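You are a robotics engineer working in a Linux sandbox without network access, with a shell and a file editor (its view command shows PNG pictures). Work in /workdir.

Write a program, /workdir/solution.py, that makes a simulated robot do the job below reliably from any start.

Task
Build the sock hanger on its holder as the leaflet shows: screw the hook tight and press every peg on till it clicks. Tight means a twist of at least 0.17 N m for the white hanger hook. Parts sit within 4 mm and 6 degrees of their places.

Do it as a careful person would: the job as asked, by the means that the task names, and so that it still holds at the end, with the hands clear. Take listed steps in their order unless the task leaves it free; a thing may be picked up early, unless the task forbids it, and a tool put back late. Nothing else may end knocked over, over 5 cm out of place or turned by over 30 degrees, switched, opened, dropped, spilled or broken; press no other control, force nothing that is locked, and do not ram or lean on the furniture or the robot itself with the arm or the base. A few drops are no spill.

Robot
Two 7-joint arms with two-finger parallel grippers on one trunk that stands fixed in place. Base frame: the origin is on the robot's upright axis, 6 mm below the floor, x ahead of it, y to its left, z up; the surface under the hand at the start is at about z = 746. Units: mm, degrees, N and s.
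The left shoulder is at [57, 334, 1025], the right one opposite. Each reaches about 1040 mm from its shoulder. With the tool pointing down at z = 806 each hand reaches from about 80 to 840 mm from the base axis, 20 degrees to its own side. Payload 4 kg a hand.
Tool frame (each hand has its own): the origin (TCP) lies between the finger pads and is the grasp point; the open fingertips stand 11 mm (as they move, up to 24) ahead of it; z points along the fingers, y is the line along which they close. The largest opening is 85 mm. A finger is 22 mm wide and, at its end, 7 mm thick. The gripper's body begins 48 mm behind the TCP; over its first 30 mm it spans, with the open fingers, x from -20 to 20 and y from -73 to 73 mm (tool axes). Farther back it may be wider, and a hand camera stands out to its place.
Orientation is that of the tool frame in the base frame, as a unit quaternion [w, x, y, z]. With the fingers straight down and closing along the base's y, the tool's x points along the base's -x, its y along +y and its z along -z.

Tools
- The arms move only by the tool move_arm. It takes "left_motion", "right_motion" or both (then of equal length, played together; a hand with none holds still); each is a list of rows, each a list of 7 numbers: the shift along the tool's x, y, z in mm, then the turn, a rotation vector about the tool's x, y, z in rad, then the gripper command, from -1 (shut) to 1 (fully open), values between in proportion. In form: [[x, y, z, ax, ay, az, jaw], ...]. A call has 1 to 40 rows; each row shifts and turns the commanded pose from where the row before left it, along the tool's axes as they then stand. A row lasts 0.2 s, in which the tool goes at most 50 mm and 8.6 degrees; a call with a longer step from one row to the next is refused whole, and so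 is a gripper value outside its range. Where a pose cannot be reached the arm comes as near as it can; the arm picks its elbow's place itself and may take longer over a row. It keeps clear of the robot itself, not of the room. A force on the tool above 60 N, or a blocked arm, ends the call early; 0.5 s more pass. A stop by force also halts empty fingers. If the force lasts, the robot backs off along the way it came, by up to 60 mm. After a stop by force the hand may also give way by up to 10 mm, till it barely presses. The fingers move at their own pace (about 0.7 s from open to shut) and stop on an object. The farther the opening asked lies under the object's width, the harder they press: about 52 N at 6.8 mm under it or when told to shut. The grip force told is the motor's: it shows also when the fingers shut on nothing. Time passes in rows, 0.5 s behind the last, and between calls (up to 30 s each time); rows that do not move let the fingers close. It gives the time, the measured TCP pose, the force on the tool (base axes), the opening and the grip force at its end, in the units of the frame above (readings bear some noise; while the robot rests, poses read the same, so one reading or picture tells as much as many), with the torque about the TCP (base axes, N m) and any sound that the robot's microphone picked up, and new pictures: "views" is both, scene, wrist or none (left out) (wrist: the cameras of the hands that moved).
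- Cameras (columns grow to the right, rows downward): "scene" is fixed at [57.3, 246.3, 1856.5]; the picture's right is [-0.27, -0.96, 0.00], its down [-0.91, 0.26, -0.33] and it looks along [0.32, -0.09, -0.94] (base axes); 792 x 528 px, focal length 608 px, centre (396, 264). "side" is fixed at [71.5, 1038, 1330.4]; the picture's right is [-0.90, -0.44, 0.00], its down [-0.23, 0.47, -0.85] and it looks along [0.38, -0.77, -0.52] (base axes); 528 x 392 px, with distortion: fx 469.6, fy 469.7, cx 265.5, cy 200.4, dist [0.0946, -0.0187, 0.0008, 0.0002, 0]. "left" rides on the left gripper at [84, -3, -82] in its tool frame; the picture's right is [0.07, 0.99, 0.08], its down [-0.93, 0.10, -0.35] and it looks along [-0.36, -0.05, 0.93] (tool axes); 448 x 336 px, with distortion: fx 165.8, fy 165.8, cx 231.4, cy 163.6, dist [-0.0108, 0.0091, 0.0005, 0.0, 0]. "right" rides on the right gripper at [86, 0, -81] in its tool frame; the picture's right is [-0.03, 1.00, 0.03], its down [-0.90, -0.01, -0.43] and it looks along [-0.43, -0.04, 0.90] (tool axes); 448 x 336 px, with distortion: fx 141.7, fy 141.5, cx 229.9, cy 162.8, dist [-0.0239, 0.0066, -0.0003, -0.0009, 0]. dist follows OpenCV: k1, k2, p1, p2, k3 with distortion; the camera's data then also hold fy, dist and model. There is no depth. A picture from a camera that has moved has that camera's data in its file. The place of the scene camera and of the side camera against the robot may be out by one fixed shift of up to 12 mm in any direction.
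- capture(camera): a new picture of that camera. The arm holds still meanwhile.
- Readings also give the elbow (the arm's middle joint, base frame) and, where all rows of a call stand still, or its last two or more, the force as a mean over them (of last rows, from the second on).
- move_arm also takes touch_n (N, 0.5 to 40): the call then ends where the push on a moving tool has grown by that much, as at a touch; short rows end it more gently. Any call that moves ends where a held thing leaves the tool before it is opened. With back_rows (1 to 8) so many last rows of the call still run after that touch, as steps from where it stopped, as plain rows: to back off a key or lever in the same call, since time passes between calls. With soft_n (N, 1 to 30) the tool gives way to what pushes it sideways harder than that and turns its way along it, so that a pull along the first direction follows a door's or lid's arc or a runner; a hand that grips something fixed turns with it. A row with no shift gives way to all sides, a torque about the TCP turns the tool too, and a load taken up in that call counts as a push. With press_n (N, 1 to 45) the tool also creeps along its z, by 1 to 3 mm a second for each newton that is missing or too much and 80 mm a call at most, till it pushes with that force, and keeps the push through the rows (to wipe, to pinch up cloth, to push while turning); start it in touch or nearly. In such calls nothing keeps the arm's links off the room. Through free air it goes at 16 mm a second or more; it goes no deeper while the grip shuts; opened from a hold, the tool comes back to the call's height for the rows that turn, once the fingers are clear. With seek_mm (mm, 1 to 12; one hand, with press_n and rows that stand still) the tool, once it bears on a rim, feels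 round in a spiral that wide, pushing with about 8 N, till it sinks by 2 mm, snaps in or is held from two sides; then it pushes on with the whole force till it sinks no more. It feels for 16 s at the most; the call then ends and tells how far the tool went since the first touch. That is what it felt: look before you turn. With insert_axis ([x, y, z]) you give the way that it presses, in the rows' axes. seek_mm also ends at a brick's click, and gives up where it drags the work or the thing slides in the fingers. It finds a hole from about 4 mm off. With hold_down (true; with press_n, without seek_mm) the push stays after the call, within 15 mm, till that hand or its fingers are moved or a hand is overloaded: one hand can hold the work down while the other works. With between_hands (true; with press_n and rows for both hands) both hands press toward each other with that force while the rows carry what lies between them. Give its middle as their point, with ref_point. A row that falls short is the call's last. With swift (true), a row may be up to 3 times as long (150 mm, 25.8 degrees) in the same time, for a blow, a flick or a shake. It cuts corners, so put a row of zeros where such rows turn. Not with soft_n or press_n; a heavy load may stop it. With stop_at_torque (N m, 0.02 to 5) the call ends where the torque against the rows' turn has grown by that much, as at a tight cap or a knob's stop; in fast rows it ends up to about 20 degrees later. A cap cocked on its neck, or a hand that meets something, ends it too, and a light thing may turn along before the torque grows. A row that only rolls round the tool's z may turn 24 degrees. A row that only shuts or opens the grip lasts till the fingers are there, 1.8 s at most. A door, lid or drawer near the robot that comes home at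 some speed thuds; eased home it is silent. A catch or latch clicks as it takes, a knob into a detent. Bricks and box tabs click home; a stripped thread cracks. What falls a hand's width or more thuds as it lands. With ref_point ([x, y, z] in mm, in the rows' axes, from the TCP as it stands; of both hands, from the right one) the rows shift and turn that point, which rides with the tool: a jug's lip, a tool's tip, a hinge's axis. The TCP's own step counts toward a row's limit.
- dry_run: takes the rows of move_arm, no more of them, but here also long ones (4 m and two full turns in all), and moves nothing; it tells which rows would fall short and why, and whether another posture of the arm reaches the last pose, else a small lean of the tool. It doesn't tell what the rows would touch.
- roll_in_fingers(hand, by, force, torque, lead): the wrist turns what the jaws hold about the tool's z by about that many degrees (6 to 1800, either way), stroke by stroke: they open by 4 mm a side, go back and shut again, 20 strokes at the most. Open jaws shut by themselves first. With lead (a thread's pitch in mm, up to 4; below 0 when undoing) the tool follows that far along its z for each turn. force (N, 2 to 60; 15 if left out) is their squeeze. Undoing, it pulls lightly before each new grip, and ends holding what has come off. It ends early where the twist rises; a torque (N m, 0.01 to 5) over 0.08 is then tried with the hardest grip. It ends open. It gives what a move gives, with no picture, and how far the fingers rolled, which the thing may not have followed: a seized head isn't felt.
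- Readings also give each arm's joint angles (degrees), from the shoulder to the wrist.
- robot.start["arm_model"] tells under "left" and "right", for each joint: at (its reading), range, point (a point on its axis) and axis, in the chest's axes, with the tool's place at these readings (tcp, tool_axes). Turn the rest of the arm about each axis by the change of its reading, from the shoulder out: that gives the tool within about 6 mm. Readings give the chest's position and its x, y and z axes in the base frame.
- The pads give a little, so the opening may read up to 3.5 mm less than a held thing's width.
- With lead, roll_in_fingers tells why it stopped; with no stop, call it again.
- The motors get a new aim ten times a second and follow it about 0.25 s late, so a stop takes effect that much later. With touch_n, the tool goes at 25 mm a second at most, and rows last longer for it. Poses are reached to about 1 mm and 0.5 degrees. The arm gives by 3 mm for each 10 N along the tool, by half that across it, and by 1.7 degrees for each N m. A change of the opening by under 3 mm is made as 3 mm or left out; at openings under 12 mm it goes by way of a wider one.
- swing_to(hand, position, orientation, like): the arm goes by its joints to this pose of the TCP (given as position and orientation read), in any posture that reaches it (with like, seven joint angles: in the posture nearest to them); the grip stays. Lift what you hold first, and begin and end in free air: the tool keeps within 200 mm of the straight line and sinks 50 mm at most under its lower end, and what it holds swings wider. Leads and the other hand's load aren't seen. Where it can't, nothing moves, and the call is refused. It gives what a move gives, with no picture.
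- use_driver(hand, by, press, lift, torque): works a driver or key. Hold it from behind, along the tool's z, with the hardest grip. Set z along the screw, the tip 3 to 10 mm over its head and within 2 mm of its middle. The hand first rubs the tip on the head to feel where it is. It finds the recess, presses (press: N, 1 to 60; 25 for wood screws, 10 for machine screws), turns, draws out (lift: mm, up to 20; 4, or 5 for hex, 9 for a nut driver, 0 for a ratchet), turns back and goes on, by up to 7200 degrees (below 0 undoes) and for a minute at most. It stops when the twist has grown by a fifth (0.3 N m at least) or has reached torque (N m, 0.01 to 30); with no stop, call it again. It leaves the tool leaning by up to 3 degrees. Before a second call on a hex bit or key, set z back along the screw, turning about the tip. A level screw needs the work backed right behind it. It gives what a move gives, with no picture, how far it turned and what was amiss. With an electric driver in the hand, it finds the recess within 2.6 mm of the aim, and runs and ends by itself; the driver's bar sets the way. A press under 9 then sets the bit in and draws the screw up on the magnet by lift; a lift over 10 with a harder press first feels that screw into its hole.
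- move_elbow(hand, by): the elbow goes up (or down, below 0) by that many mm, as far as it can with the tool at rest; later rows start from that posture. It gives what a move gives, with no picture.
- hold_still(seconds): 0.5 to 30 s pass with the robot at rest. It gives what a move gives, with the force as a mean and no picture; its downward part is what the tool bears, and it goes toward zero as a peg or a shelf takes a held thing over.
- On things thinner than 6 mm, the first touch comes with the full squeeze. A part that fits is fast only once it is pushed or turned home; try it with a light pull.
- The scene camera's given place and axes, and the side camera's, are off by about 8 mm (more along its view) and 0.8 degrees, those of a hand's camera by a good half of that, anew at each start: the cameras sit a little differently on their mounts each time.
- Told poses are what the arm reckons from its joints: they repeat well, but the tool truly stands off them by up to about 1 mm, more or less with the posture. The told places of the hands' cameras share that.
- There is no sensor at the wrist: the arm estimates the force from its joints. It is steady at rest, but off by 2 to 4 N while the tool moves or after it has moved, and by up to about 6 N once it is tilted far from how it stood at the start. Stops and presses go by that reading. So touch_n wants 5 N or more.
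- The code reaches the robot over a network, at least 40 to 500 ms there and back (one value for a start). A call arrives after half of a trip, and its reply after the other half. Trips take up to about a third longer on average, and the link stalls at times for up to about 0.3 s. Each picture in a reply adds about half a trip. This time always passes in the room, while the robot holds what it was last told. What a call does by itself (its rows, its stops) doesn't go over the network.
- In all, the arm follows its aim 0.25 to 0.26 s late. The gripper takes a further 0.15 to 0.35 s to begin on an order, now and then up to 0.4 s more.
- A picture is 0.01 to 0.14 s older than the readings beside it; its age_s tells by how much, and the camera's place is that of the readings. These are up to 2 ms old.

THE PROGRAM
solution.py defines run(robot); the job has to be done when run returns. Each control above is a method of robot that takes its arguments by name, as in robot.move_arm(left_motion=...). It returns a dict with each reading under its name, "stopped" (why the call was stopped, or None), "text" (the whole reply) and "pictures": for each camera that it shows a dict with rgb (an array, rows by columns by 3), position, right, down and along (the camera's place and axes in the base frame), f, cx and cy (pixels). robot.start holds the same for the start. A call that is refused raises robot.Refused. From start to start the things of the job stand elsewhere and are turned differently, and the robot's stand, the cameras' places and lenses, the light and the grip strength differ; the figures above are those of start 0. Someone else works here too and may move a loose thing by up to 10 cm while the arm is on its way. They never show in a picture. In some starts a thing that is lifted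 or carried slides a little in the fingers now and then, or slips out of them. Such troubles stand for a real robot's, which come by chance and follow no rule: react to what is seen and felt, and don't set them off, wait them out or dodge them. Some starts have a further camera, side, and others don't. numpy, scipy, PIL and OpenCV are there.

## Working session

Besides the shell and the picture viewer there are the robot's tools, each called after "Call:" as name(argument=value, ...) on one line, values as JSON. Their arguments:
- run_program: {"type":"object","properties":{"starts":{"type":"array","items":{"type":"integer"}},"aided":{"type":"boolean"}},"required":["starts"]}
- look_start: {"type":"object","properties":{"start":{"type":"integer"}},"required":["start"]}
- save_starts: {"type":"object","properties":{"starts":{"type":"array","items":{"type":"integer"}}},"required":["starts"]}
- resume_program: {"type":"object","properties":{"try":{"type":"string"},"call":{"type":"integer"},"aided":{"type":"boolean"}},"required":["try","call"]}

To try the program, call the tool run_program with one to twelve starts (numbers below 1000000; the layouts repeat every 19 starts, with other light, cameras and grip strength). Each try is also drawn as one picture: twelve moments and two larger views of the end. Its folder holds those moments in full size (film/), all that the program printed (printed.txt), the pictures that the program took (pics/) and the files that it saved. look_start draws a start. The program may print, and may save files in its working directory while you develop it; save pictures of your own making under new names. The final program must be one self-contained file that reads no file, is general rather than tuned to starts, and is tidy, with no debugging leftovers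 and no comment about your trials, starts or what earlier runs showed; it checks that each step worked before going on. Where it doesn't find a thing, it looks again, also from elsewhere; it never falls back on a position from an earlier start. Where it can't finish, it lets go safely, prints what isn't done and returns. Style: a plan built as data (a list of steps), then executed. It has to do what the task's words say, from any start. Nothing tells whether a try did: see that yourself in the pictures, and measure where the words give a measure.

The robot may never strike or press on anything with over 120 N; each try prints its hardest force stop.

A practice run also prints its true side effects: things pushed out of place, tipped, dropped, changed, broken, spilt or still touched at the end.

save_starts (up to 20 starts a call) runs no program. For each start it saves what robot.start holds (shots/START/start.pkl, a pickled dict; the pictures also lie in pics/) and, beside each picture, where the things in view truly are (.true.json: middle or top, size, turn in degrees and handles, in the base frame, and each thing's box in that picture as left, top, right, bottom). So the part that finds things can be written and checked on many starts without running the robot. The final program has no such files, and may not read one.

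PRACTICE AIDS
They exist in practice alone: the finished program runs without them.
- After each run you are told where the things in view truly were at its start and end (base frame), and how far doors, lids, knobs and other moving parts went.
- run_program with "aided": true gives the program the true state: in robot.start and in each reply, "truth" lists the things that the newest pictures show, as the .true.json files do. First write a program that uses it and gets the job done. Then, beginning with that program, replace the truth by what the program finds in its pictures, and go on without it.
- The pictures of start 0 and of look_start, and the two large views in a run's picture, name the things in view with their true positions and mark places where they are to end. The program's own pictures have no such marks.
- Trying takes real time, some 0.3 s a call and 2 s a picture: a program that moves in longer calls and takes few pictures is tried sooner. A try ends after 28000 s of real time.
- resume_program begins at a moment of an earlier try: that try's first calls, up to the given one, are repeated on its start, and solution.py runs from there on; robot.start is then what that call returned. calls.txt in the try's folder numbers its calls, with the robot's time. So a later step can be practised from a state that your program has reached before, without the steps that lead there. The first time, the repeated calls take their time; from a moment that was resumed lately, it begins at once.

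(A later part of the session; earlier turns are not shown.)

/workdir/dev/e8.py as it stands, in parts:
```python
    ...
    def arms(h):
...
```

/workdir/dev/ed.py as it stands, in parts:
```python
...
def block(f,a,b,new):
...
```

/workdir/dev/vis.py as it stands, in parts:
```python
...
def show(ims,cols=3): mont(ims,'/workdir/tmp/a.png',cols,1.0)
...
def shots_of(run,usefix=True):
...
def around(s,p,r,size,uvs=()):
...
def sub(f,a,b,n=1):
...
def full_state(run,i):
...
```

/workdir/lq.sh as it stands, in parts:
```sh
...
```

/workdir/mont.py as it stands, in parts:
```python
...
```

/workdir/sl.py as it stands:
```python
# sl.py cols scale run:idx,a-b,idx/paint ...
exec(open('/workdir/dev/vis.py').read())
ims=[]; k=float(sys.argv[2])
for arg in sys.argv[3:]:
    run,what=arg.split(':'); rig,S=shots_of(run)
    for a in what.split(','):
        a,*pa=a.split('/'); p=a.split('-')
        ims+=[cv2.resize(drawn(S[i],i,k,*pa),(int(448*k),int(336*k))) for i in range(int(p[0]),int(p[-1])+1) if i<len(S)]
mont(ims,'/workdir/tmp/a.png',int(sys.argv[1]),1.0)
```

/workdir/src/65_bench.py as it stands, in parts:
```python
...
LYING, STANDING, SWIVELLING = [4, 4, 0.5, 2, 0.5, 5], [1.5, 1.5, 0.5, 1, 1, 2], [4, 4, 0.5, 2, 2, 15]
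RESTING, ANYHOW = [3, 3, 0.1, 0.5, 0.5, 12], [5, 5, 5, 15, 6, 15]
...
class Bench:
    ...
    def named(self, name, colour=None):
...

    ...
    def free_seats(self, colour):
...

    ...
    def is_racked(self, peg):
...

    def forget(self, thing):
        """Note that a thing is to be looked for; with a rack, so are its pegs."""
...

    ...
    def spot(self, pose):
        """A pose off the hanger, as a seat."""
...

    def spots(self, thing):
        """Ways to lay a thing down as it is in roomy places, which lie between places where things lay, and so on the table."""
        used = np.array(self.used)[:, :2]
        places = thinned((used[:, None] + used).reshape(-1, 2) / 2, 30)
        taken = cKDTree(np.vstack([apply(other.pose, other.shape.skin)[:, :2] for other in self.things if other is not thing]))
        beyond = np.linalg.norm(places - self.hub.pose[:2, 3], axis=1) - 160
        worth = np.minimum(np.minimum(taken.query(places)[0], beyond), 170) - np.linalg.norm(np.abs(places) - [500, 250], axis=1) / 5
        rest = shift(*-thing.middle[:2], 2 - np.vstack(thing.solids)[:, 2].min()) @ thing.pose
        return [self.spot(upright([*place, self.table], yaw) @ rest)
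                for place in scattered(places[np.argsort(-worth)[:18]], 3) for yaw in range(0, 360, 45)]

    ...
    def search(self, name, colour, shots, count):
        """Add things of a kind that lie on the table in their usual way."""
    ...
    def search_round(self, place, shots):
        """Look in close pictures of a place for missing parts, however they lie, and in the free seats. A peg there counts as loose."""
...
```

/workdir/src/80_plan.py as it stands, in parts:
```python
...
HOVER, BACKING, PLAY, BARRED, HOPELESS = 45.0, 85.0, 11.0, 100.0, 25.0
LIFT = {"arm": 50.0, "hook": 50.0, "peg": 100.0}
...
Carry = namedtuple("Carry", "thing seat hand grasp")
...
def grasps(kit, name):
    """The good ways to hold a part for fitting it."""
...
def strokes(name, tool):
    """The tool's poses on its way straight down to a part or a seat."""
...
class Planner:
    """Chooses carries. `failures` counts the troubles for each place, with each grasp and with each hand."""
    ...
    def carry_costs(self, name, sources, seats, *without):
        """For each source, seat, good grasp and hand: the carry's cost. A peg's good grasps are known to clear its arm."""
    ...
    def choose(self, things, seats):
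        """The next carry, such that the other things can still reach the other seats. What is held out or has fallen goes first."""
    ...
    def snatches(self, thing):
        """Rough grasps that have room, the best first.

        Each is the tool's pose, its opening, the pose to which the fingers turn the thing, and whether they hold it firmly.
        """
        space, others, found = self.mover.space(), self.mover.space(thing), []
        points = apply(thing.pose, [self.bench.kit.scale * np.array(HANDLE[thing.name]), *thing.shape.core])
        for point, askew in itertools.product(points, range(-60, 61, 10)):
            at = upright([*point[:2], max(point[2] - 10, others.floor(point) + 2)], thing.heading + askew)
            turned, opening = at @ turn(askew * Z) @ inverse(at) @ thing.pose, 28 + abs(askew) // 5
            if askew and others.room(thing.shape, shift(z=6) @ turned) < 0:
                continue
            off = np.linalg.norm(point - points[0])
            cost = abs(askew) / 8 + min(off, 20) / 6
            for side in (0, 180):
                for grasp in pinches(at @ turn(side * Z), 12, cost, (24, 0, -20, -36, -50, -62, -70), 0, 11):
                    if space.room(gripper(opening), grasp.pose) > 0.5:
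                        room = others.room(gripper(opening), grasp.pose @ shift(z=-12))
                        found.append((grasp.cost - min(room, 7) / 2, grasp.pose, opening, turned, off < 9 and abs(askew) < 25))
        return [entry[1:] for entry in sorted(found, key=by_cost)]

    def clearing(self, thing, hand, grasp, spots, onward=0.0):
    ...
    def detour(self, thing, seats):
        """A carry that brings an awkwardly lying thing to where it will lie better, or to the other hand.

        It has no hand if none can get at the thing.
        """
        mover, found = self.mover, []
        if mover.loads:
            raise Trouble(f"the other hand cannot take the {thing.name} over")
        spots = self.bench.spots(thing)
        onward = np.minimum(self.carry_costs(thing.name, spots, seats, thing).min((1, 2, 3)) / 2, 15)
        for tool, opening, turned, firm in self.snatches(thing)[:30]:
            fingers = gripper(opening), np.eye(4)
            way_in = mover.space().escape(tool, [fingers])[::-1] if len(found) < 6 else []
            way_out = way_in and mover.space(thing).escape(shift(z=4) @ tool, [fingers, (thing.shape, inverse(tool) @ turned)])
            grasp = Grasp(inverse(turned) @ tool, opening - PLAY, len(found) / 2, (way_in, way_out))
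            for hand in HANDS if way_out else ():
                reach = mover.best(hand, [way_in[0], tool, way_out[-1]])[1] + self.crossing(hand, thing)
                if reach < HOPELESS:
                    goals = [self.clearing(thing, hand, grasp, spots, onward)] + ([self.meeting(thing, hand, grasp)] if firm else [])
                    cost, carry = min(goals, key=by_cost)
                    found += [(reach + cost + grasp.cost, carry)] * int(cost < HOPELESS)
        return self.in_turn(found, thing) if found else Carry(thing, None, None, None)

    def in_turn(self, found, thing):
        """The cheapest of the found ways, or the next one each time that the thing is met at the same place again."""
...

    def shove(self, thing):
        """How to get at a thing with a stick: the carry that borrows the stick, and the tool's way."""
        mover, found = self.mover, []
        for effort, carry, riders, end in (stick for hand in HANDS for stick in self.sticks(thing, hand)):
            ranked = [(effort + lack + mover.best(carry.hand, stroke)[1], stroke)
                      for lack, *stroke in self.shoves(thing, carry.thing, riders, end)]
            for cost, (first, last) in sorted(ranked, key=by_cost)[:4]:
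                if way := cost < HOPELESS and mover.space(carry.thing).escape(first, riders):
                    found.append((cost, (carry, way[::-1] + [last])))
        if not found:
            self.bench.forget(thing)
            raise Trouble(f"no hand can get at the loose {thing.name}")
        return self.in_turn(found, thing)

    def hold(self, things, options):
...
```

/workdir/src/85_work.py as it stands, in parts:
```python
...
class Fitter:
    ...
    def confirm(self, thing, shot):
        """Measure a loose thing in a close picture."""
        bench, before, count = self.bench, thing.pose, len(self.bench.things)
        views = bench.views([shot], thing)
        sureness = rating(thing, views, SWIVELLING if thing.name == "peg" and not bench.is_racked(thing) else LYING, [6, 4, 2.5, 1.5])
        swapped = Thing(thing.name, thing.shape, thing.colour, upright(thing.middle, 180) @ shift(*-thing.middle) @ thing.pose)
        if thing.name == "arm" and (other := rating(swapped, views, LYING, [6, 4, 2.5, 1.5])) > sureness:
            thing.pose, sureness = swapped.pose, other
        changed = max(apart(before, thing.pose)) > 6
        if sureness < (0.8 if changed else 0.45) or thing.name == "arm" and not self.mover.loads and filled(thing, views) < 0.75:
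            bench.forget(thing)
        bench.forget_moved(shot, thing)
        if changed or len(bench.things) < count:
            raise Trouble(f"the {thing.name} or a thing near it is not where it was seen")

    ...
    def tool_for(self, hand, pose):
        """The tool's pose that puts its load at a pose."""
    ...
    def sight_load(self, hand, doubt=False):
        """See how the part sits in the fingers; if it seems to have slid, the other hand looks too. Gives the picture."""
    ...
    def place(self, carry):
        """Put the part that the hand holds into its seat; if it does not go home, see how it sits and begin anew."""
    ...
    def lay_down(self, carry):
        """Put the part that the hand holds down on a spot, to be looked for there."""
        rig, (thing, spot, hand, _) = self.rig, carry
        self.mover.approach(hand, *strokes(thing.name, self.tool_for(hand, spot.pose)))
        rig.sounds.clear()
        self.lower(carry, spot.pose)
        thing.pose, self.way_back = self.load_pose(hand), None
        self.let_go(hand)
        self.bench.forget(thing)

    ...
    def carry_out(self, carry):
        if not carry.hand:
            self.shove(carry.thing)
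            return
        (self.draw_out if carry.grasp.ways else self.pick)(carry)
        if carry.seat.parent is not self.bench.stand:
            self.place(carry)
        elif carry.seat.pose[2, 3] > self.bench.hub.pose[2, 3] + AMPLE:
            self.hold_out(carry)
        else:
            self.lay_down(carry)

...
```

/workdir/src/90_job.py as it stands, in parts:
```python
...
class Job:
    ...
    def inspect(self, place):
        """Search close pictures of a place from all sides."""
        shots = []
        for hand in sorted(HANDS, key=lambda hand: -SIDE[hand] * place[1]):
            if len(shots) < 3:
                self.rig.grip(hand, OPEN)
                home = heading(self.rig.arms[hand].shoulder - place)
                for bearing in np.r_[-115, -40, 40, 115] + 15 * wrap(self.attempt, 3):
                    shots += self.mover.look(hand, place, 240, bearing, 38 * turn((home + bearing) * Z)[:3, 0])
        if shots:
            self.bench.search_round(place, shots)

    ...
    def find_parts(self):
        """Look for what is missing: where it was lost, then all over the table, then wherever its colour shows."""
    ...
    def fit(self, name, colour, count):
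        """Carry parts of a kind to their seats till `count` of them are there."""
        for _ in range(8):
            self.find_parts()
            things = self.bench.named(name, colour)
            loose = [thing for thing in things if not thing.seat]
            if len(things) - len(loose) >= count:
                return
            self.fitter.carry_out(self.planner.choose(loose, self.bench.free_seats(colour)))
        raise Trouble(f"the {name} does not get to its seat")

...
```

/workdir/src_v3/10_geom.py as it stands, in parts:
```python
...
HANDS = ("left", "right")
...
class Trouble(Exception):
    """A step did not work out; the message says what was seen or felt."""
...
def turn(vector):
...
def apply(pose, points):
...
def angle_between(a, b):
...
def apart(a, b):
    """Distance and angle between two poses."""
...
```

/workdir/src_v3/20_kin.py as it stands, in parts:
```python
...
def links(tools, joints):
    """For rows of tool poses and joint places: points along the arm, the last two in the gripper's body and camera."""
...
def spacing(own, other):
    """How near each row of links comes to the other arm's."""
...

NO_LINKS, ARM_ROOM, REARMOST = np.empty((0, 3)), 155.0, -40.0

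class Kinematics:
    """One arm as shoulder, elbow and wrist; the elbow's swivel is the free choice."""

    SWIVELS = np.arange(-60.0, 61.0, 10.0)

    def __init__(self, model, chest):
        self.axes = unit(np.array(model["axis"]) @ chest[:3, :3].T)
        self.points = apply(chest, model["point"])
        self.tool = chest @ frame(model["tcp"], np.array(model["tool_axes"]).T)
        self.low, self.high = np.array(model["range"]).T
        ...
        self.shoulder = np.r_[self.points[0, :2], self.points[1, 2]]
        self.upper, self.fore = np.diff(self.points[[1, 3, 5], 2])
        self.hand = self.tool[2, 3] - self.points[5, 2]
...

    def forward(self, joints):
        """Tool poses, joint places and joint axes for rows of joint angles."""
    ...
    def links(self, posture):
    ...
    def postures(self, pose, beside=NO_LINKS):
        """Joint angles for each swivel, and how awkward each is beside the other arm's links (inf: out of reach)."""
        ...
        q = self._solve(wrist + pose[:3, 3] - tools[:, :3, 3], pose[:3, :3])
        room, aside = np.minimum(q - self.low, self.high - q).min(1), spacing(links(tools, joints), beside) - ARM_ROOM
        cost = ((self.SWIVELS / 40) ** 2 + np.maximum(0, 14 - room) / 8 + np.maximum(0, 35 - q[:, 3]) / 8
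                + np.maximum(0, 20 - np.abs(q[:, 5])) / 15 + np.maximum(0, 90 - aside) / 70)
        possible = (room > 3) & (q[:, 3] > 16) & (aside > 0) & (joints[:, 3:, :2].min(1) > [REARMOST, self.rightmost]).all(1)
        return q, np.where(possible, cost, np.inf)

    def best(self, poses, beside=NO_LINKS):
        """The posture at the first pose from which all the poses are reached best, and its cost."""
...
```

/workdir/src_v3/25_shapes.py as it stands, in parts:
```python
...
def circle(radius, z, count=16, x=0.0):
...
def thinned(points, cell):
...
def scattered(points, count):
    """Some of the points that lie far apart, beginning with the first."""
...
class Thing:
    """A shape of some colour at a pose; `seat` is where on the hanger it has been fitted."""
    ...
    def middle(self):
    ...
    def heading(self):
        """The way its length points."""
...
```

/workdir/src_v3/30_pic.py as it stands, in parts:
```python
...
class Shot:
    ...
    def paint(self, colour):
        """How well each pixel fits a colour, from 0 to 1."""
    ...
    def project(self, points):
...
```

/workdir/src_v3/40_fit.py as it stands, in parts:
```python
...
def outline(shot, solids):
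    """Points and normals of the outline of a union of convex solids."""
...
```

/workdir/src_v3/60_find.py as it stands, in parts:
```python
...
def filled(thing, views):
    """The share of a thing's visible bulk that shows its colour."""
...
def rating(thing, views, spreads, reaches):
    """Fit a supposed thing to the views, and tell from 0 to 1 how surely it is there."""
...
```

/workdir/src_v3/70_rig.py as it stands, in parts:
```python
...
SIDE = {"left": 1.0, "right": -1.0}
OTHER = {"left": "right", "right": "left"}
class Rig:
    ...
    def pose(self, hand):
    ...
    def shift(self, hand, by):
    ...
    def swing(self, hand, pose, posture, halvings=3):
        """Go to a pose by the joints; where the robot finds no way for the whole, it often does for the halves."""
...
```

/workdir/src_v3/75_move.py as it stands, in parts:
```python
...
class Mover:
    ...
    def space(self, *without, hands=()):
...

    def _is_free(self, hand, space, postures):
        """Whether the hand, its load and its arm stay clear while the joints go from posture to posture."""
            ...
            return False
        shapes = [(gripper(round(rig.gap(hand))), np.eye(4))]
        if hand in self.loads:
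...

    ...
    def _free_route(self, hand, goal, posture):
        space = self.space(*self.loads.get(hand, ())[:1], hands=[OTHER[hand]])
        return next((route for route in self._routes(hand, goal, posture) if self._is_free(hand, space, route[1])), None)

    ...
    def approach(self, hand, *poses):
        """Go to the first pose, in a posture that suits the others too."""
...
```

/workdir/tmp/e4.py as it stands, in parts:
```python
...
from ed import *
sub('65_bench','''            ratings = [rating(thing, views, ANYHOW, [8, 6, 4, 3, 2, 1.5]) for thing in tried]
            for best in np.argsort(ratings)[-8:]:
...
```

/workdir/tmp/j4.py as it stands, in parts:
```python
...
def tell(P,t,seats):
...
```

View /workdir/tmp/a.png

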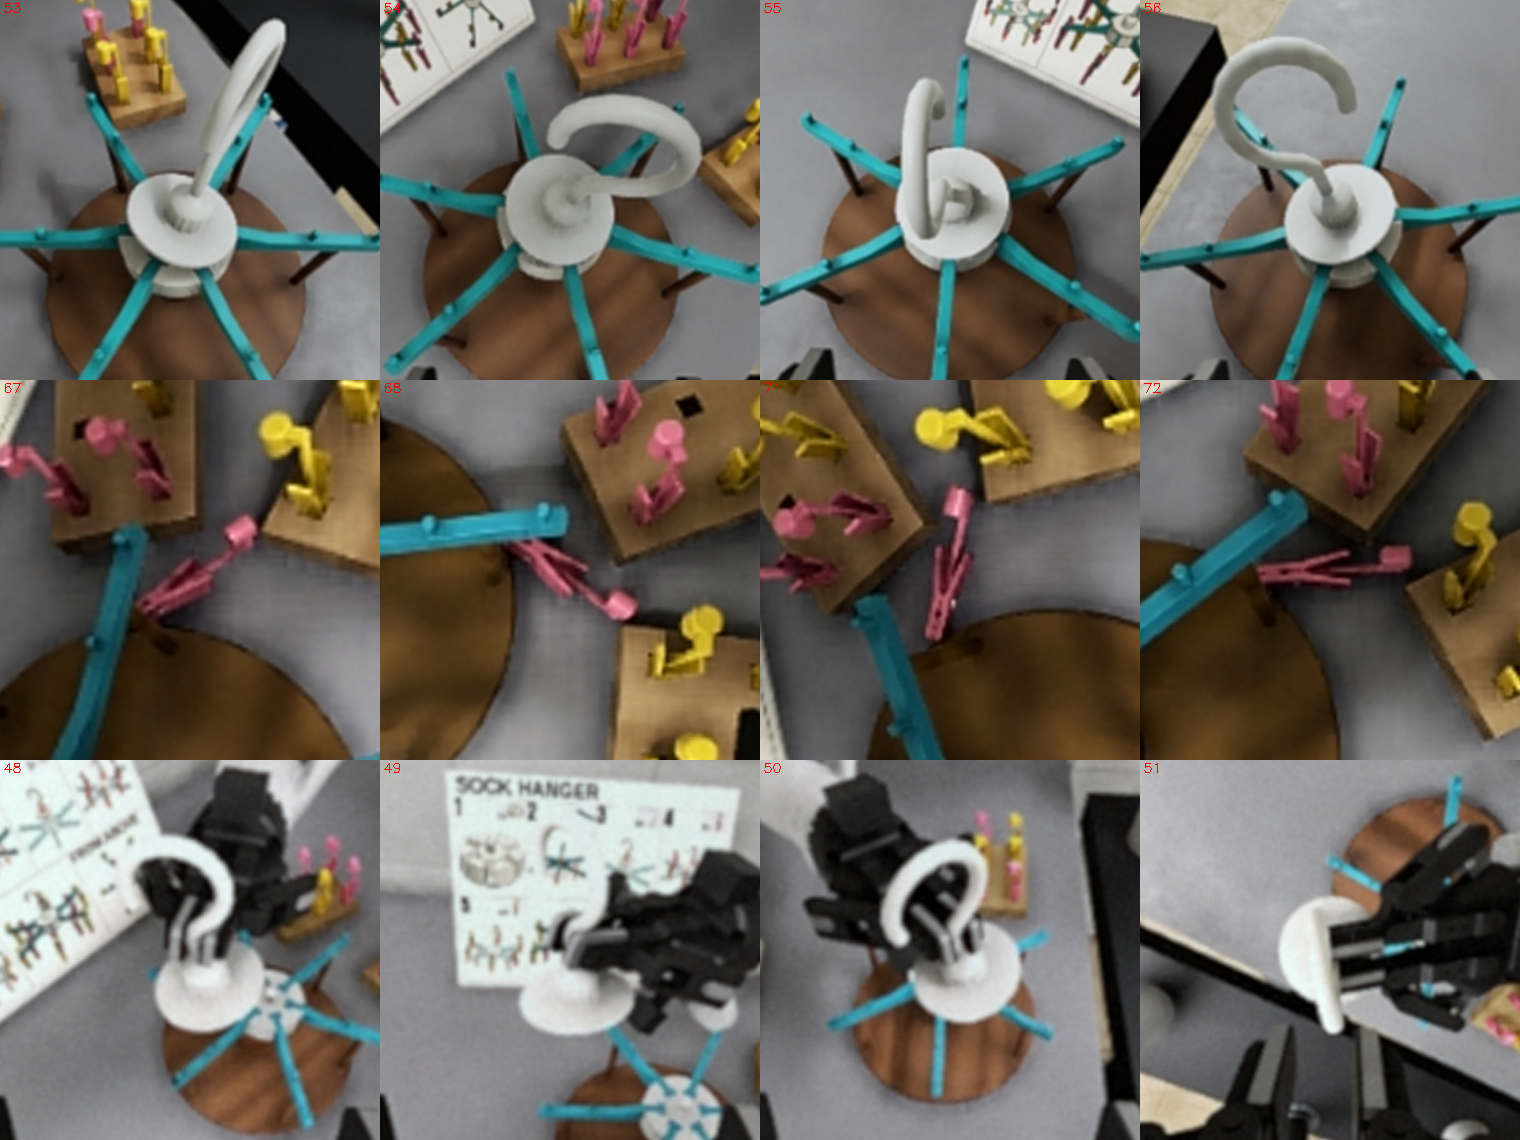

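```bash
cd /workdir && cat > tmp/k9.py <<'E'
__name__='x'; s=open('tmp/j4.py').read(); exec(s)
rig,S,b,m=full_state('038_start140',44)
b.search_round(np.array([378.0,174.1,830.1]),S[44:48]); t=b.things[-1]; print(t.name,t.middle,[(x.name,x.middle.round()) for x in b.named('rack')])
print([apply(s.pose,t.shape.middle).round() for s in b.spots(t)[::8]], np.array(b.used).round()[:,:2].tolist())
print([(n,c) for n,c,p,s in S[51].rec['things']],[(n,c) for n,c,p,s in S[52].rec['things']])
rig,S,b,m=full_state('038_start135',-1)
for t in b.named('peg'): print(t.colour,t.middle.round(),round(angle_between(t.pose[:3,2],Z)))
E
OMP_NUM_THREADS=1 python tmp/k9.py;  sh lq.sh 038_start135 'inner peg 1 1' 'inner peg 1 3' | cut -c1-150 | tail -42
```

```text
hook [287.74 290.92 758.63] [('rack', array([ 522., -199.,  751.])), ('rack', array([ 336., -223.,  751.]))]
[array([483., 387., 761.]), array([ 418., -236.,  761.]), array([284., 227., 761.])] [[522.0, -199.0], [336.0, -223.0], [541.0, -256.0], [491.0, -243.0], [553.0, -207.0], [504.0, -194.0], [567.0, -158.0], [518.0, -145.0], [365.0, -276.0], [314.0, -273.0], [367.0, -225.0], [316.0, -223.0], [370.0, -175.0], [319.0, -172.0], [305.0, 329.0], [544.0, 183.0], [579.0, -57.0], [311.0, 389.0], [483.0, 387.0], [256.0, 66.0], [357.0, 223.0], [288.0, 291.0]]
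[('holder', 'wood'), ('hub', 'white'), ('leaflet', 'white'), ('rack', 'warm'), ('rack', 'warm'), ('peg', 'pink'), ('peg', 'pink'), ('peg', 'pink'), ('peg', 'yellow'), ('peg', 'yellow'), ('peg', 'yellow'), ('peg', 'pink'), ('peg', 'yellow'), ('peg', 'yellow'), ('peg', 'yellow'), ('peg', 'pink'), ('peg', 'pink'), ('arm', 'teal'), ('arm', 'teal'), ('arm', 'teal'), ('arm', 'teal'), ('arm', 'teal'), ('arm', 'teal'), ('hook', 'plastic')] [('holder', 'wood'), ('hub', 'white'), ('leaflet', 'white'), ('rack', 'warm'), ('rack', 'warm'), ('peg', 'pink'), ('peg', 'pink'), ('peg', 'pink'), ('peg', 'yellow'), ('peg', 'yellow'), ('peg', 'yellow'), ('peg', 'pink'), ('peg', 'yellow'), ('peg', 'yellow'), ('peg', 'yellow'), ('peg', 'pink'), ('peg', 'pink'), ('arm', 'teal'), ('arm', 'teal'), ('arm', 'teal'), ('arm', 'teal'), ('arm', 'teal'), ('arm', 'teal')]
yellow [ 432. -135.  785.] 0
pink [ 456. -179.  785.] 1
pink [ 501. -155.  785.] 0
yellow [ 482. -223.  784.] 0
pink [ 525. -199.  785.] 1
pink [ 345. -321.  784.] 0
pink [ 295. -316.  785.] 0
yellow [ 300. -266.  785.] 0
pink [ 356. -220.  784.] 1
yellow [ 305. -215.  784.] 0
yellow [329.  26. 760.] 90
 926 move l [400 95 900] F[0.0,0.0,0.1] gap 84.8  #62
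 927 move l [400 96 970] F[-0.2,1.3,-0.6] gap 84.8 
 927-937 swing l [302 -18 915] gap 84.8 
 938 move l [302 -18 880] F[-0.9,0.7,0.5] gap 84.8  #63
 938-941 swing l [355 -89 928] gap 84.8  #64
 > search_round [396.3,22.0,760.4] [('peg','yellow',1)] peg true[-0.2,1.6,-0.1] 1 t90 False
 949 move l [356 -89 962] F[-1.0,1.0,0.7] gap 84.8 
 949-959 swing l [ 400 498 1146] gap 84.8  #65 #66 #67
 > search_round [350.0,-270.5,801.1] [] peg true[-4.6,1.6,-1.0] 46 t38 False
 > choose right at [328.8,26.0,760.4] to [440.5,342.1,757.9] holder tilt 70 w 17
 1018 move r [ 437 -341 913] F[0.1,-1.8,-0.2] gap 27.5 
 1018-1026 swing r [ 400 -422 1146] gap 27.5 
 1026-1030 swing(2,) r [ 466 -183 1039] gap 27.5 
 1030-1033 swing(1,) r [ 407 -32 1000] gap 27.5 
 1033-1034 swing(0,) r [347 40 987] gap 27.5 
 1034-1041 swing r [ 400 -422 1146] gap 27.5 
 1041-1049 swing r [ 437 -341 914] gap 27.5 
 1049-1050 swing r [ 437 -341 913] gap 27.5 
 1050-1062 swing r [ 296 -229 945] gap 27.5 
 1062-1063 swing r [ 296 -229 945] gap 27.5 
 1063-1068 swing r [ 348 -158 914] gap 27.5 
 1068-1068 swing r [ 348 -158 914] gap 27.5 
 1068-1078 swing r [ 400 -422 1146] gap 27.5 
 1078-1082 swing(2,) r [ 465 -181 1042] gap 27.5 
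 1082-1084 swing(1,) r [ 405 -29 1003] gap 27.5 
 1084-1086 swing(0,) r [346 42 989] gap 27.5 
Could not press on inner peg 1 yet: no free way for the right hand
 1089 move r [ 346 42 1034] err [-0.5,-0.6,-0.1] 0.1 F[-1.0,1.2,1.4] gap 27.5 touch_n=15 
STEP press on inner peg 1 2 call 387
 > choose right at [328.8,26.0,760.4] to [440.5,342.1,757.9] holder tilt 70 w 17
 1118 move r [ 346 42 1034] F[-1.1,1.3,1.2] gap 27.5 
 1118-1120 swing(2,) r [ 308 72 1000] gap 27.5 
 1120-1121 swing(0,) r [298 79 992] gap 27.5 
 1121-1122 swing r [ 346 42 1034] gap 27.5 
 1122-1129 swing r [ 400 -422 1147] gap 27.5 
 1129-1134 swing(2,) r [ 458 -177 1045] gap 27.5 
 1134-1136 swing(1,) r [ 399 -29 1002] gap 27.5 
 1136-1138 swing(0,) r [342 39 984] gap 27.5 
Could not press on inner peg 1 yet: no free way for the right hand
 1141 move r [ 341 39 1029] err [0.1,0.0,-0.6] 0.2 F[0.7,3.4,0.5] gap 27.5 touch_n=15 
STEP press on inner peg 1 3 call 396
```

```bash
cd /workdir && cat > tmp/k10.py <<'E'
exec(open('dev/vis.py').read()); import re
rig,S=shots_of('038_start135'); del S
R=[]
for d in sorted(glob.glob('runs/03[5-8]*')):
    for l in open(d+'/out.txt'):
        m=re.search(r'swing(\S*) (\w) (\[.*?\]) by \d+ dq (\d+) err (\S+) gap \S+ (\[.*?\])',l)
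        if m:
            h='left' if m[2]=='l' else 'right'; L=rig.arms[h].links(tuple(map(float,eval(m[6]))))[4:]; r=np.hypot(*L[:,:2].T); k=r.argmin()
            R.append((r[k],L[k].round(),d[-3:],m[1],m[3],m[4]))
R.sort(key=lambda x:x[0]); print(len(R),np.histogram([x[0] for x in R if not x[3]],[0,60,80,100,120,140,160,180,200])[0])
for x in R[:22]: print(round(x[0]),*x[1:])
E
OMP_NUM_THREADS=1 python tmp/k10.py; grep -i "refus" runs/038_start135/calls.txt | cut -c1-330 | head -3
```

```text
7541 [36 18 44 36 40 49 81 89]
18 [  15.   -9. 1230.] 110 (0,) [ 261  -14 1042] 1
19 [  18.    1. 1219.] 126  [ 273    2 1042] 2
19 [  18.    6. 1235.] 136 (0,) [ 265    8 1044] 1
20 [  18.   10. 1211.] 141 (1,) [ 265   13 1030] 2
21 [  19.    8. 1230.] 136 (0,) [ 266    9 1044] 0
22 [  13.  -17. 1213.] 138 (1,) [ 265  -18 1029] 2
22 [  20.   -8. 1240.] 110 (0,) [ 262  -13 1045] 1
22 [  17.   14. 1327.] 120 (0,) [ 266    8 1142] 2
23 [   5.   22. 1209.] 131 (0,) [ 263   19 1037] 1
23 [  11.   21. 1218.] 131 (1,) [ 265   18 1039] 1
24 [   4.   24. 1209.] 131 (0,) [ 263   18 1036] 2
24 [  24.   -3. 1193.] 140 (1,) [177 -38 871] 0
24 [   8.  -23. 1200.] 138 (0,) [ 264  -18 1027] 2
25 [  18.   17. 1222.] 131 (1,) [ 264   17 1038] 2
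25 [  25.    4. 1244.] 136 (0,) [ 267    7 1048] 0
26 [   9.  -24. 1191.] t94 (2,) [ 270  -16 1022] 2
27 [  23.   13. 1327.] 120 (0,) [ 267   10 1143] 2
28 [  25.   11. 1183.] 139  [214  43 941] 1
28 [  28.    5. 1244.] 136 (0,) [ 267    7 1047] 1
29 [  27.    8. 1240.] 131 (0,) [ 267   15 1044] 3
29 [  29.    1. 1195.] 121 (0,) [172 -39 871] 0
29 [  29.    1. 1195.] 121 (0,) [170 -35 872] 0
```

```bash
cd /workdir && cat > tmp/k9.py <<'E'
__name__='x'; s=open('tmp/j4.py').read(); exec(s)
rig,S,b,m=full_state('038_start135',-1); t=b.named('peg')[-1]; P=Planner(m)
sn=P.snatches(t); print(len(sn),[(round(angle_between(x[0][:3,2],-Z)),round(heading(x[0][:3,2]))) for x in sn[:30]])
c=P.choose([t],b.free_seats('yellow')); w=c.grasp.ways; q,cost=m.best(c.hand,[w[0][0],w[0][-1],w[1][-1]]); print(c.hand,w[0][0],q,cost); print(rig.arms[c.hand].links(tuple(q)).round(), b.hub.pose[:3,3])
E
OMP_NUM_THREADS=1 python tmp/k9.py; sed -n '386,392p' runs/038_start135/calls.txt | cut -c1-400;  python sl.py 3 1.1 038_start135:61,63,64
```

```text
163 [(62, -54), (62, -54), (62, -54), (62, -54), (62, -54), (62, -54), (70, -54), (70, -54), (70, -54), (70, -54), (62, -44), (62, -44), (62, -44), (62, -44), (70, -54), (62, -44), (62, -44), (70, -54), (50, -34), (50, -34), (50, -34), (70, -44), (70, -44), (70, -44), (70, -44), (62, -34), (62, -34), (62, -34), (62, -34), (50, -44)]
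right [[  0.2   -0.81   0.55 265.68]
 [ -0.28  -0.58  -0.76 102.11]
 [  0.94   0.    -0.34 836.62]
 [  0.     0.     0.     1.  ]] [  93.86   77.51   20.36   48.09   25.63  109.22 -137.03] 2.2686868978467465
[[  59. -227. 1047.]
 [  52. -124. 1069.]
 [  45.  -22. 1091.]
 [  38.   81. 1114.]
 [  53.  145. 1071.]
 [  67.  210. 1028.]
 [  82.  274.  985.]
 [  96.  338.  943.]
 [ 125.  297.  924.]
 [ 155.  257.  906.]
 [ 184.  216.  888.]
 [ 214.  175.  869.]
 [ 224.  160.  932.]] [432.53  38.79 850.26]
386 1086.1 s swing_to
387 1089.1 s move_arm
388 1118.1 s move_arm
389 1119.7 s swing_to
390 1120.8 s swing_to
391 1122.5 s swing_to
392 1129.0 s swing_to
```

View /workdir/tmp/a.png

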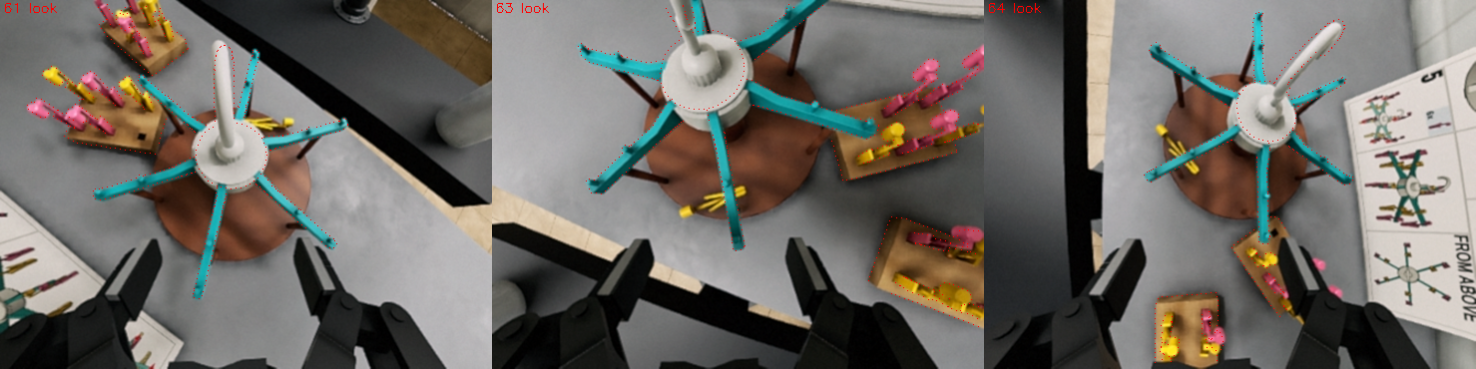

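```bash
cd /workdir && sed -i 's/r=np.hypot(\*L\[:,:2\].T); k=r.argmin()/r=np.linalg.norm(L[:,None]-[[57,y,z] for y in(334,-334) for z in(800,900,1000)],axis=2).min(1); k=r.argmin()/' tmp/k10.py && OMP_NUM_THREADS=1 python tmp/k10.py | head -12
```

```text
7541 [ 0  0  0  0  4 31 22 36]
113 [143. 404. 819.] 120 (0,) [222 320 839] 1
125 [ 151. -279. 1062.] 139  [ 135 -304  973] 1
126 [128. 230. 994.] 136  [175 269 893] 1
127 [ 152. -275. 1061.] 120 (0,) [ 132 -284  971] 0
132 [ 185. -316. 1027.] 121 (1,) [ 340 -453  791] 1
135 [ 157. -268. 1061.] 142 (1,) [ 130 -266  970] 0
135 [ 156.  267. 1062.] t81 (1,) [134 263 971] 0
135 [ 149.  235. 1009.] 127  [143 295 906] 4
136 [ 151.  236. 1008.] 127  [143 295 905] 2
139 [ 160.  263. 1062.] 142 (1,) [137 261 969] 0
140 [ 165.  268. 1060.] 123 (1,) [137 263 966] 0
```

```bash
cd /workdir && cat > tmp/e5.py <<'E'
import sys; sys.path.insert(0,'dev')
from ed import *
sub('20_kin','NO_LINKS, ARM_ROOM, REARMOST = np.empty((0, 3)), 155.0, -40.0','NO_LINKS, ARM_ROOM, PILLAR_ROOM, REARMOST = np.empty((0, 3)), 155.0, 130.0, -40.0')
sub('20_kin','''        self.upper, self.fore =''','''        self.pillars = np.array([self.shoulder * [1, side, 1] - drop * Z for side in (1, -1) for drop in (25, 125, 225)])
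        self.upper, self.fore =''')
sub('20_kin','''        room, aside = np.minimum(q - self.low, self.high - q).min(1), spacing(links(tools, joints), beside) - ARM_ROOM
''','''        own = links(tools, joints)
        room, aside = np.minimum(q - self.low, self.high - q).min(1), spacing(own, beside) - ARM_ROOM
''')
sub('20_kin','''        return q, np.where(possible, cost, np.inf)''','''        return q, np.where(possible & (spacing(own[:, 4:], self.pillars) > PILLAR_ROOM), cost, np.inf)''')
sub('20_kin','''"""One arm as shoulder, elbow and wrist; the elbow's swivel is the free choice."""''','''"""One arm as shoulder, elbow and wrist; the elbow's swivel is the free choice. The shoulders stand on `pillars`."""''')
block('75_move','    def _is_free','        shapes = [(gripper','''    def _is_free(self, hand, space, postures, last):
        """Whether the hand, its load and its arm stay clear while the joints go from posture to posture, on the way to the last."""
        rig, arm, other = self.rig, self.rig.arms[hand], OTHER[hand]
        path = np.vstack([np.linspace(a, b, int(np.abs((b - a) * [3, 3, 3, 3, 2, 2, 1]).max() / 8) + 2)
                          for a, b in zip(postures, postures[1:])])
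        poses, joints, _ = arm.forward(path)
        own, beside = links(poses, joints), rig.arms[other].links(tuple(rig.joints(other)))
        at_ends = spacing(np.array([arm.links(tuple(end)) for end in (rig.joints(hand), last)]), beside)
        if spacing(own, beside).min() < min(ARM_ROOM, *at_ends) - 3 or spacing(own[:, 4:], arm.pillars).min() < PILLAR_ROOM - 20:
            return False
        if joints[1:, 3:, 1].min() < min(space.ends[0] + 45, joints[0, 3:, 1].min()):
            return False
''')
sub('75_move','self._is_free(hand, space, route[1])','self._is_free(hand, space, route[1], posture)')
sub('65_bench','''        beyond = np.linalg.norm(places - self.hub.pose[:2, 3], axis=1) - 160
        worth = np.minimum(np.minimum(taken.query(places)[0], beyond), 170) - np.linalg.norm(np.abs(places) - [500, 250], axis=1) / 5
''','''        room = np.minimum(taken.query(places)[0], np.linalg.norm(places - self.hub.pose[:2, 3], axis=1) - 160)
        worth = np.minimum(room, 170) - np.linalg.norm(np.abs(places) - [500, 250], axis=1) / 5
        best = [number for number in np.argsort(-worth) if room[number] >= min(room.max(), 90)][:18]
''')
sub('65_bench','scattered(places[np.argsort(-worth)[:18]], 3)','scattered(places[best], 3)')
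sub('65_bench','''places = thinned((used[:, None] + used).reshape(-1, 2) / 2, 30)''','''places = thinned(np.linspace(used[:, None], used, 5).reshape(-1, 2), 30)''')
block('85_work','        bench, before, count = self.bench, thing.pose','        swapped =','''        bench, before, count, is_held = self.bench, thing.pose, len(self.bench.things), bool(self.mover.loads)
        views, swivels = bench.views([shot], thing), is_held or thing.name == "peg" and not bench.is_racked(thing)
        sureness = rating(thing, views, SWIVELLING if swivels else LYING, [6, 4, 2.5, 1.5])
''')
sub('85_work','changed = max(apart(before, thing.pose)) > 6','changed = np.greater(apart(before, thing.pose), (6, 15 if swivels else 6)).any()')
sub('85_work','and not self.mover.loads and filled','and not is_held and filled')
sub('85_work','''        rig, (thing, spot, hand, _) = self.rig, carry
        self.mover.approach(hand, *strokes(thing.name, self.tool_for(hand, spot.pose)))
''','''        rig, (thing, spot, hand, grasp) = self.rig, carry
        self.mover.approach(hand, *strokes(thing.name, self.tool_for(hand, spot.pose)))
        if not grasp.ways:
            self.sight_load(hand)
''')
sub('85_work','''    def shove(self, thing):
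        """Push a part out of a tight place with shut fingers or with a borrowed peg."""
        rig, (carry, way) = self.rig, self.planner.shove(thing)
''','''    def shove(self, thing, carry, way):
        """Push a part out of a tight place with shut fingers or with a borrowed peg."""
        rig = self.rig
''')
sub('85_work','''        if not carry.hand:
            self.shove(carry.thing)
            return
''','''        if not carry.hand:
            if stroke := self.planner.shove(carry.thing):
                self.shove(carry.thing, *stroke)
                return
            carry = self.planner.make_room(carry.thing)
''')
sub('80_plan','''        if not found:
            self.bench.forget(thing)
            raise Trouble(f"no hand can get at the loose {thing.name}")
        return self.in_turn(found, thing)
''','''        return self.in_turn(found, thing) if found else None

    def make_room(self, thing):
        """The carry that sets aside the nearest loose part beside a thing."""
        beside = [(np.linalg.norm(other.middle - thing.middle), other) for other in self.bench.things
                  if other.name in LIFT and not other.seat and other is not thing]
        for _, other in sorted((entry for entry in beside if entry[0] < 150), key=by_cost):
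            spots = self.bench.spots(other)
            costs = self.carry_costs(other.name, [other], spots, other)[0]
            if costs.min() < HOPELESS:
                which, number, side = np.unravel_index(costs.argmin(), costs.shape)
                return Carry(other, spots[which], HANDS[side], grasps(self.bench.kit, other.name)[number])
        self.bench.forget(thing)
        raise Trouble(f"no hand can get at the loose {thing.name}")
''')
sub('80_plan','"""How to get at a thing with a stick: the carry that borrows the stick, and the tool\'s way."""','"""How to get at a thing with a stick, if at all: the carry that borrows the stick, and the tool\'s way."""')
sub('80_plan','''        return [entry[1:] for entry in sorted(found, key=by_cost)]
''','''        tools = []
        for _, tool, *rest in sorted(found, key=by_cost):
            if all(max(apart(tool, other)) > 7 for other in tools) and min(self.mover.best(hand, [tool])[1] for hand in HANDS) < HOPELESS:
                tools.append(tool)
                yield tool, *rest
''')
sub('80_plan','"""Rough grasps that have room, the best first.','"""Rough grasps that have room and differ from each other, the best first.')
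sub('80_plan','in self.snatches(thing)[:30]:','in itertools.islice(self.snatches(thing), 30):')
sub('90_job','            if len(shots) < 3:\n','            if len(shots) < 3 and SIDE[hand] * place[1] > -330:\n')
sub('90_job','        for _ in range(8):\n            self.find_parts()','        for _ in range(12):\n            self.find_parts()')
E
python tmp/e5.py; grep -n "def scattered" -A12 src/25_shapes.py
cat > tmp/k9.py <<'E'
__name__='x'; s=open('tmp/j4.py').read(); exec(s)
def tell2(P,t,seats,n=0):
    t0=time.time(); c=P.choose([t],seats)
    if c.hand: return tell(P,t,seats)
    if P.shove(t): return 'shove'
    c=P.make_room(t); c.thing.pose=c.seat.pose; return f'clear to {c.thing.middle.round()} {time.time()-t0:.0f}s; '+tell2(P,t,seats)
rig,S,b,m=full_state('038_start135',-1); t=b.named('peg')[-1]; P=Planner(m); print(tell2(P,t,b.free_seats('yellow')),flush=True)
rig,S,b,m=full_state('038_start143',71); b.search_round(np.array([499.7,-158.6,762.4]),S[71:75]); t=b.things[-1]; P=Planner(m); print(tell2(P,t,b.free_seats('pink')))
E
OMP_NUM_THREADS=1 python tmp/k9.py &
cat > tmp/k11.py <<'E'
exec(open('dev/vis.py').read())
rig,S,b,m=full_state('038_start133',53); views=b.views(S[53:57]); t0=time.time()
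T=[Thing('hook',b.kit.hook,'plastic',s.pose@shift(z=6)@turn(lean)) for s in b.seats['plastic'] for lean in circle(18,0,8)]
F=np.array([filled(t,views) for t in T]); print(time.time()-t0,np.sort(F)[::-1][:10]); ims=[]
for k in np.argsort(-F)[:8]:
    t=T[k]; r=rating(t,views,ANYHOW,[8,6,4,3,2,1.5]); print(round(r,2),round(filled(t,views),2),t.middle.round(),round(angle_between(t.pose[:3,2],Z)),round(heading(t.pose[:3,0]))); t.r=r
t=max([t for t in T if hasattr(t,'r')],key=lambda t:t.r)
for s in S[53:57]: ims.append(around(s,t.middle,110,380,[s.project(outline(s,t.solids)[0])]))
for s in S[53:57]: s.rgb=np.dstack([s.paint('plastic')]*3)*255; ims.append(around(s,t.middle,110,380))
show(ims,4); print([x for x in S[53].rec['truth'] if 'hook' in x['name']])
E
OMP_NUM_THREADS=1 python tmp/k11.py; wait
```

```text
24:def scattered(points, count):
25-    """Some of the points that lie far apart, beginning with the first."""
26-    chosen = [points[0]]
27-    while len(chosen) < count:
28-        chosen.append(points[cKDTree(chosen).query(points)[0].argmax()])
29-    return np.array(chosen)
30-
31-
32-class Shape:
33-    def __init__(self, solids, scale=1.0, grain=3.0):
34-        self.solids, self.grain = [scale * solid for solid in solids], grain
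35-        self.corners = np.vstack(self.solids)
36-        self.middle = (self.corners.min(0) + self.corners.max(0)) / 2
0.2543654441833496 [0.89 0.89 0.86 0.86 0.86 0.86 0.86 0.85 0.85 0.85]
0.94 0.97 [432. 159. 927.] 18 30
0.9 0.95 [432. 159. 927.] 18 -150
0.8 0.96 [433. 158. 927.] 18 25
0.65 0.91 [435. 155. 928.] 16 -127
0.64 0.9 [436. 156. 928.] 15 53
0.94 0.97 [432. 159. 927.] 18 30
0.58 0.87 [435. 158. 930.] 14 83
0.9 0.95 [432. 159. 927.] 18 -150
[{'name': 'white hanger hook', 'centre': [433.0, 158.0, 927.0], 'size': [74.0, 74.0, 111.0], 'yaw': -150.0, 'tilt': 18, 'foot_top_z': [859.0, 995.0]}]
l snatch 6 11 tilt 0 askew 40 to [514. 390. 758.] 22s
clear to [531. 339. 791.] 33s; clear to [415. 247. 791.] 31s; r snatch 9 9 tilt 36 askew 10 to [344. 346. 765.] 10s
```

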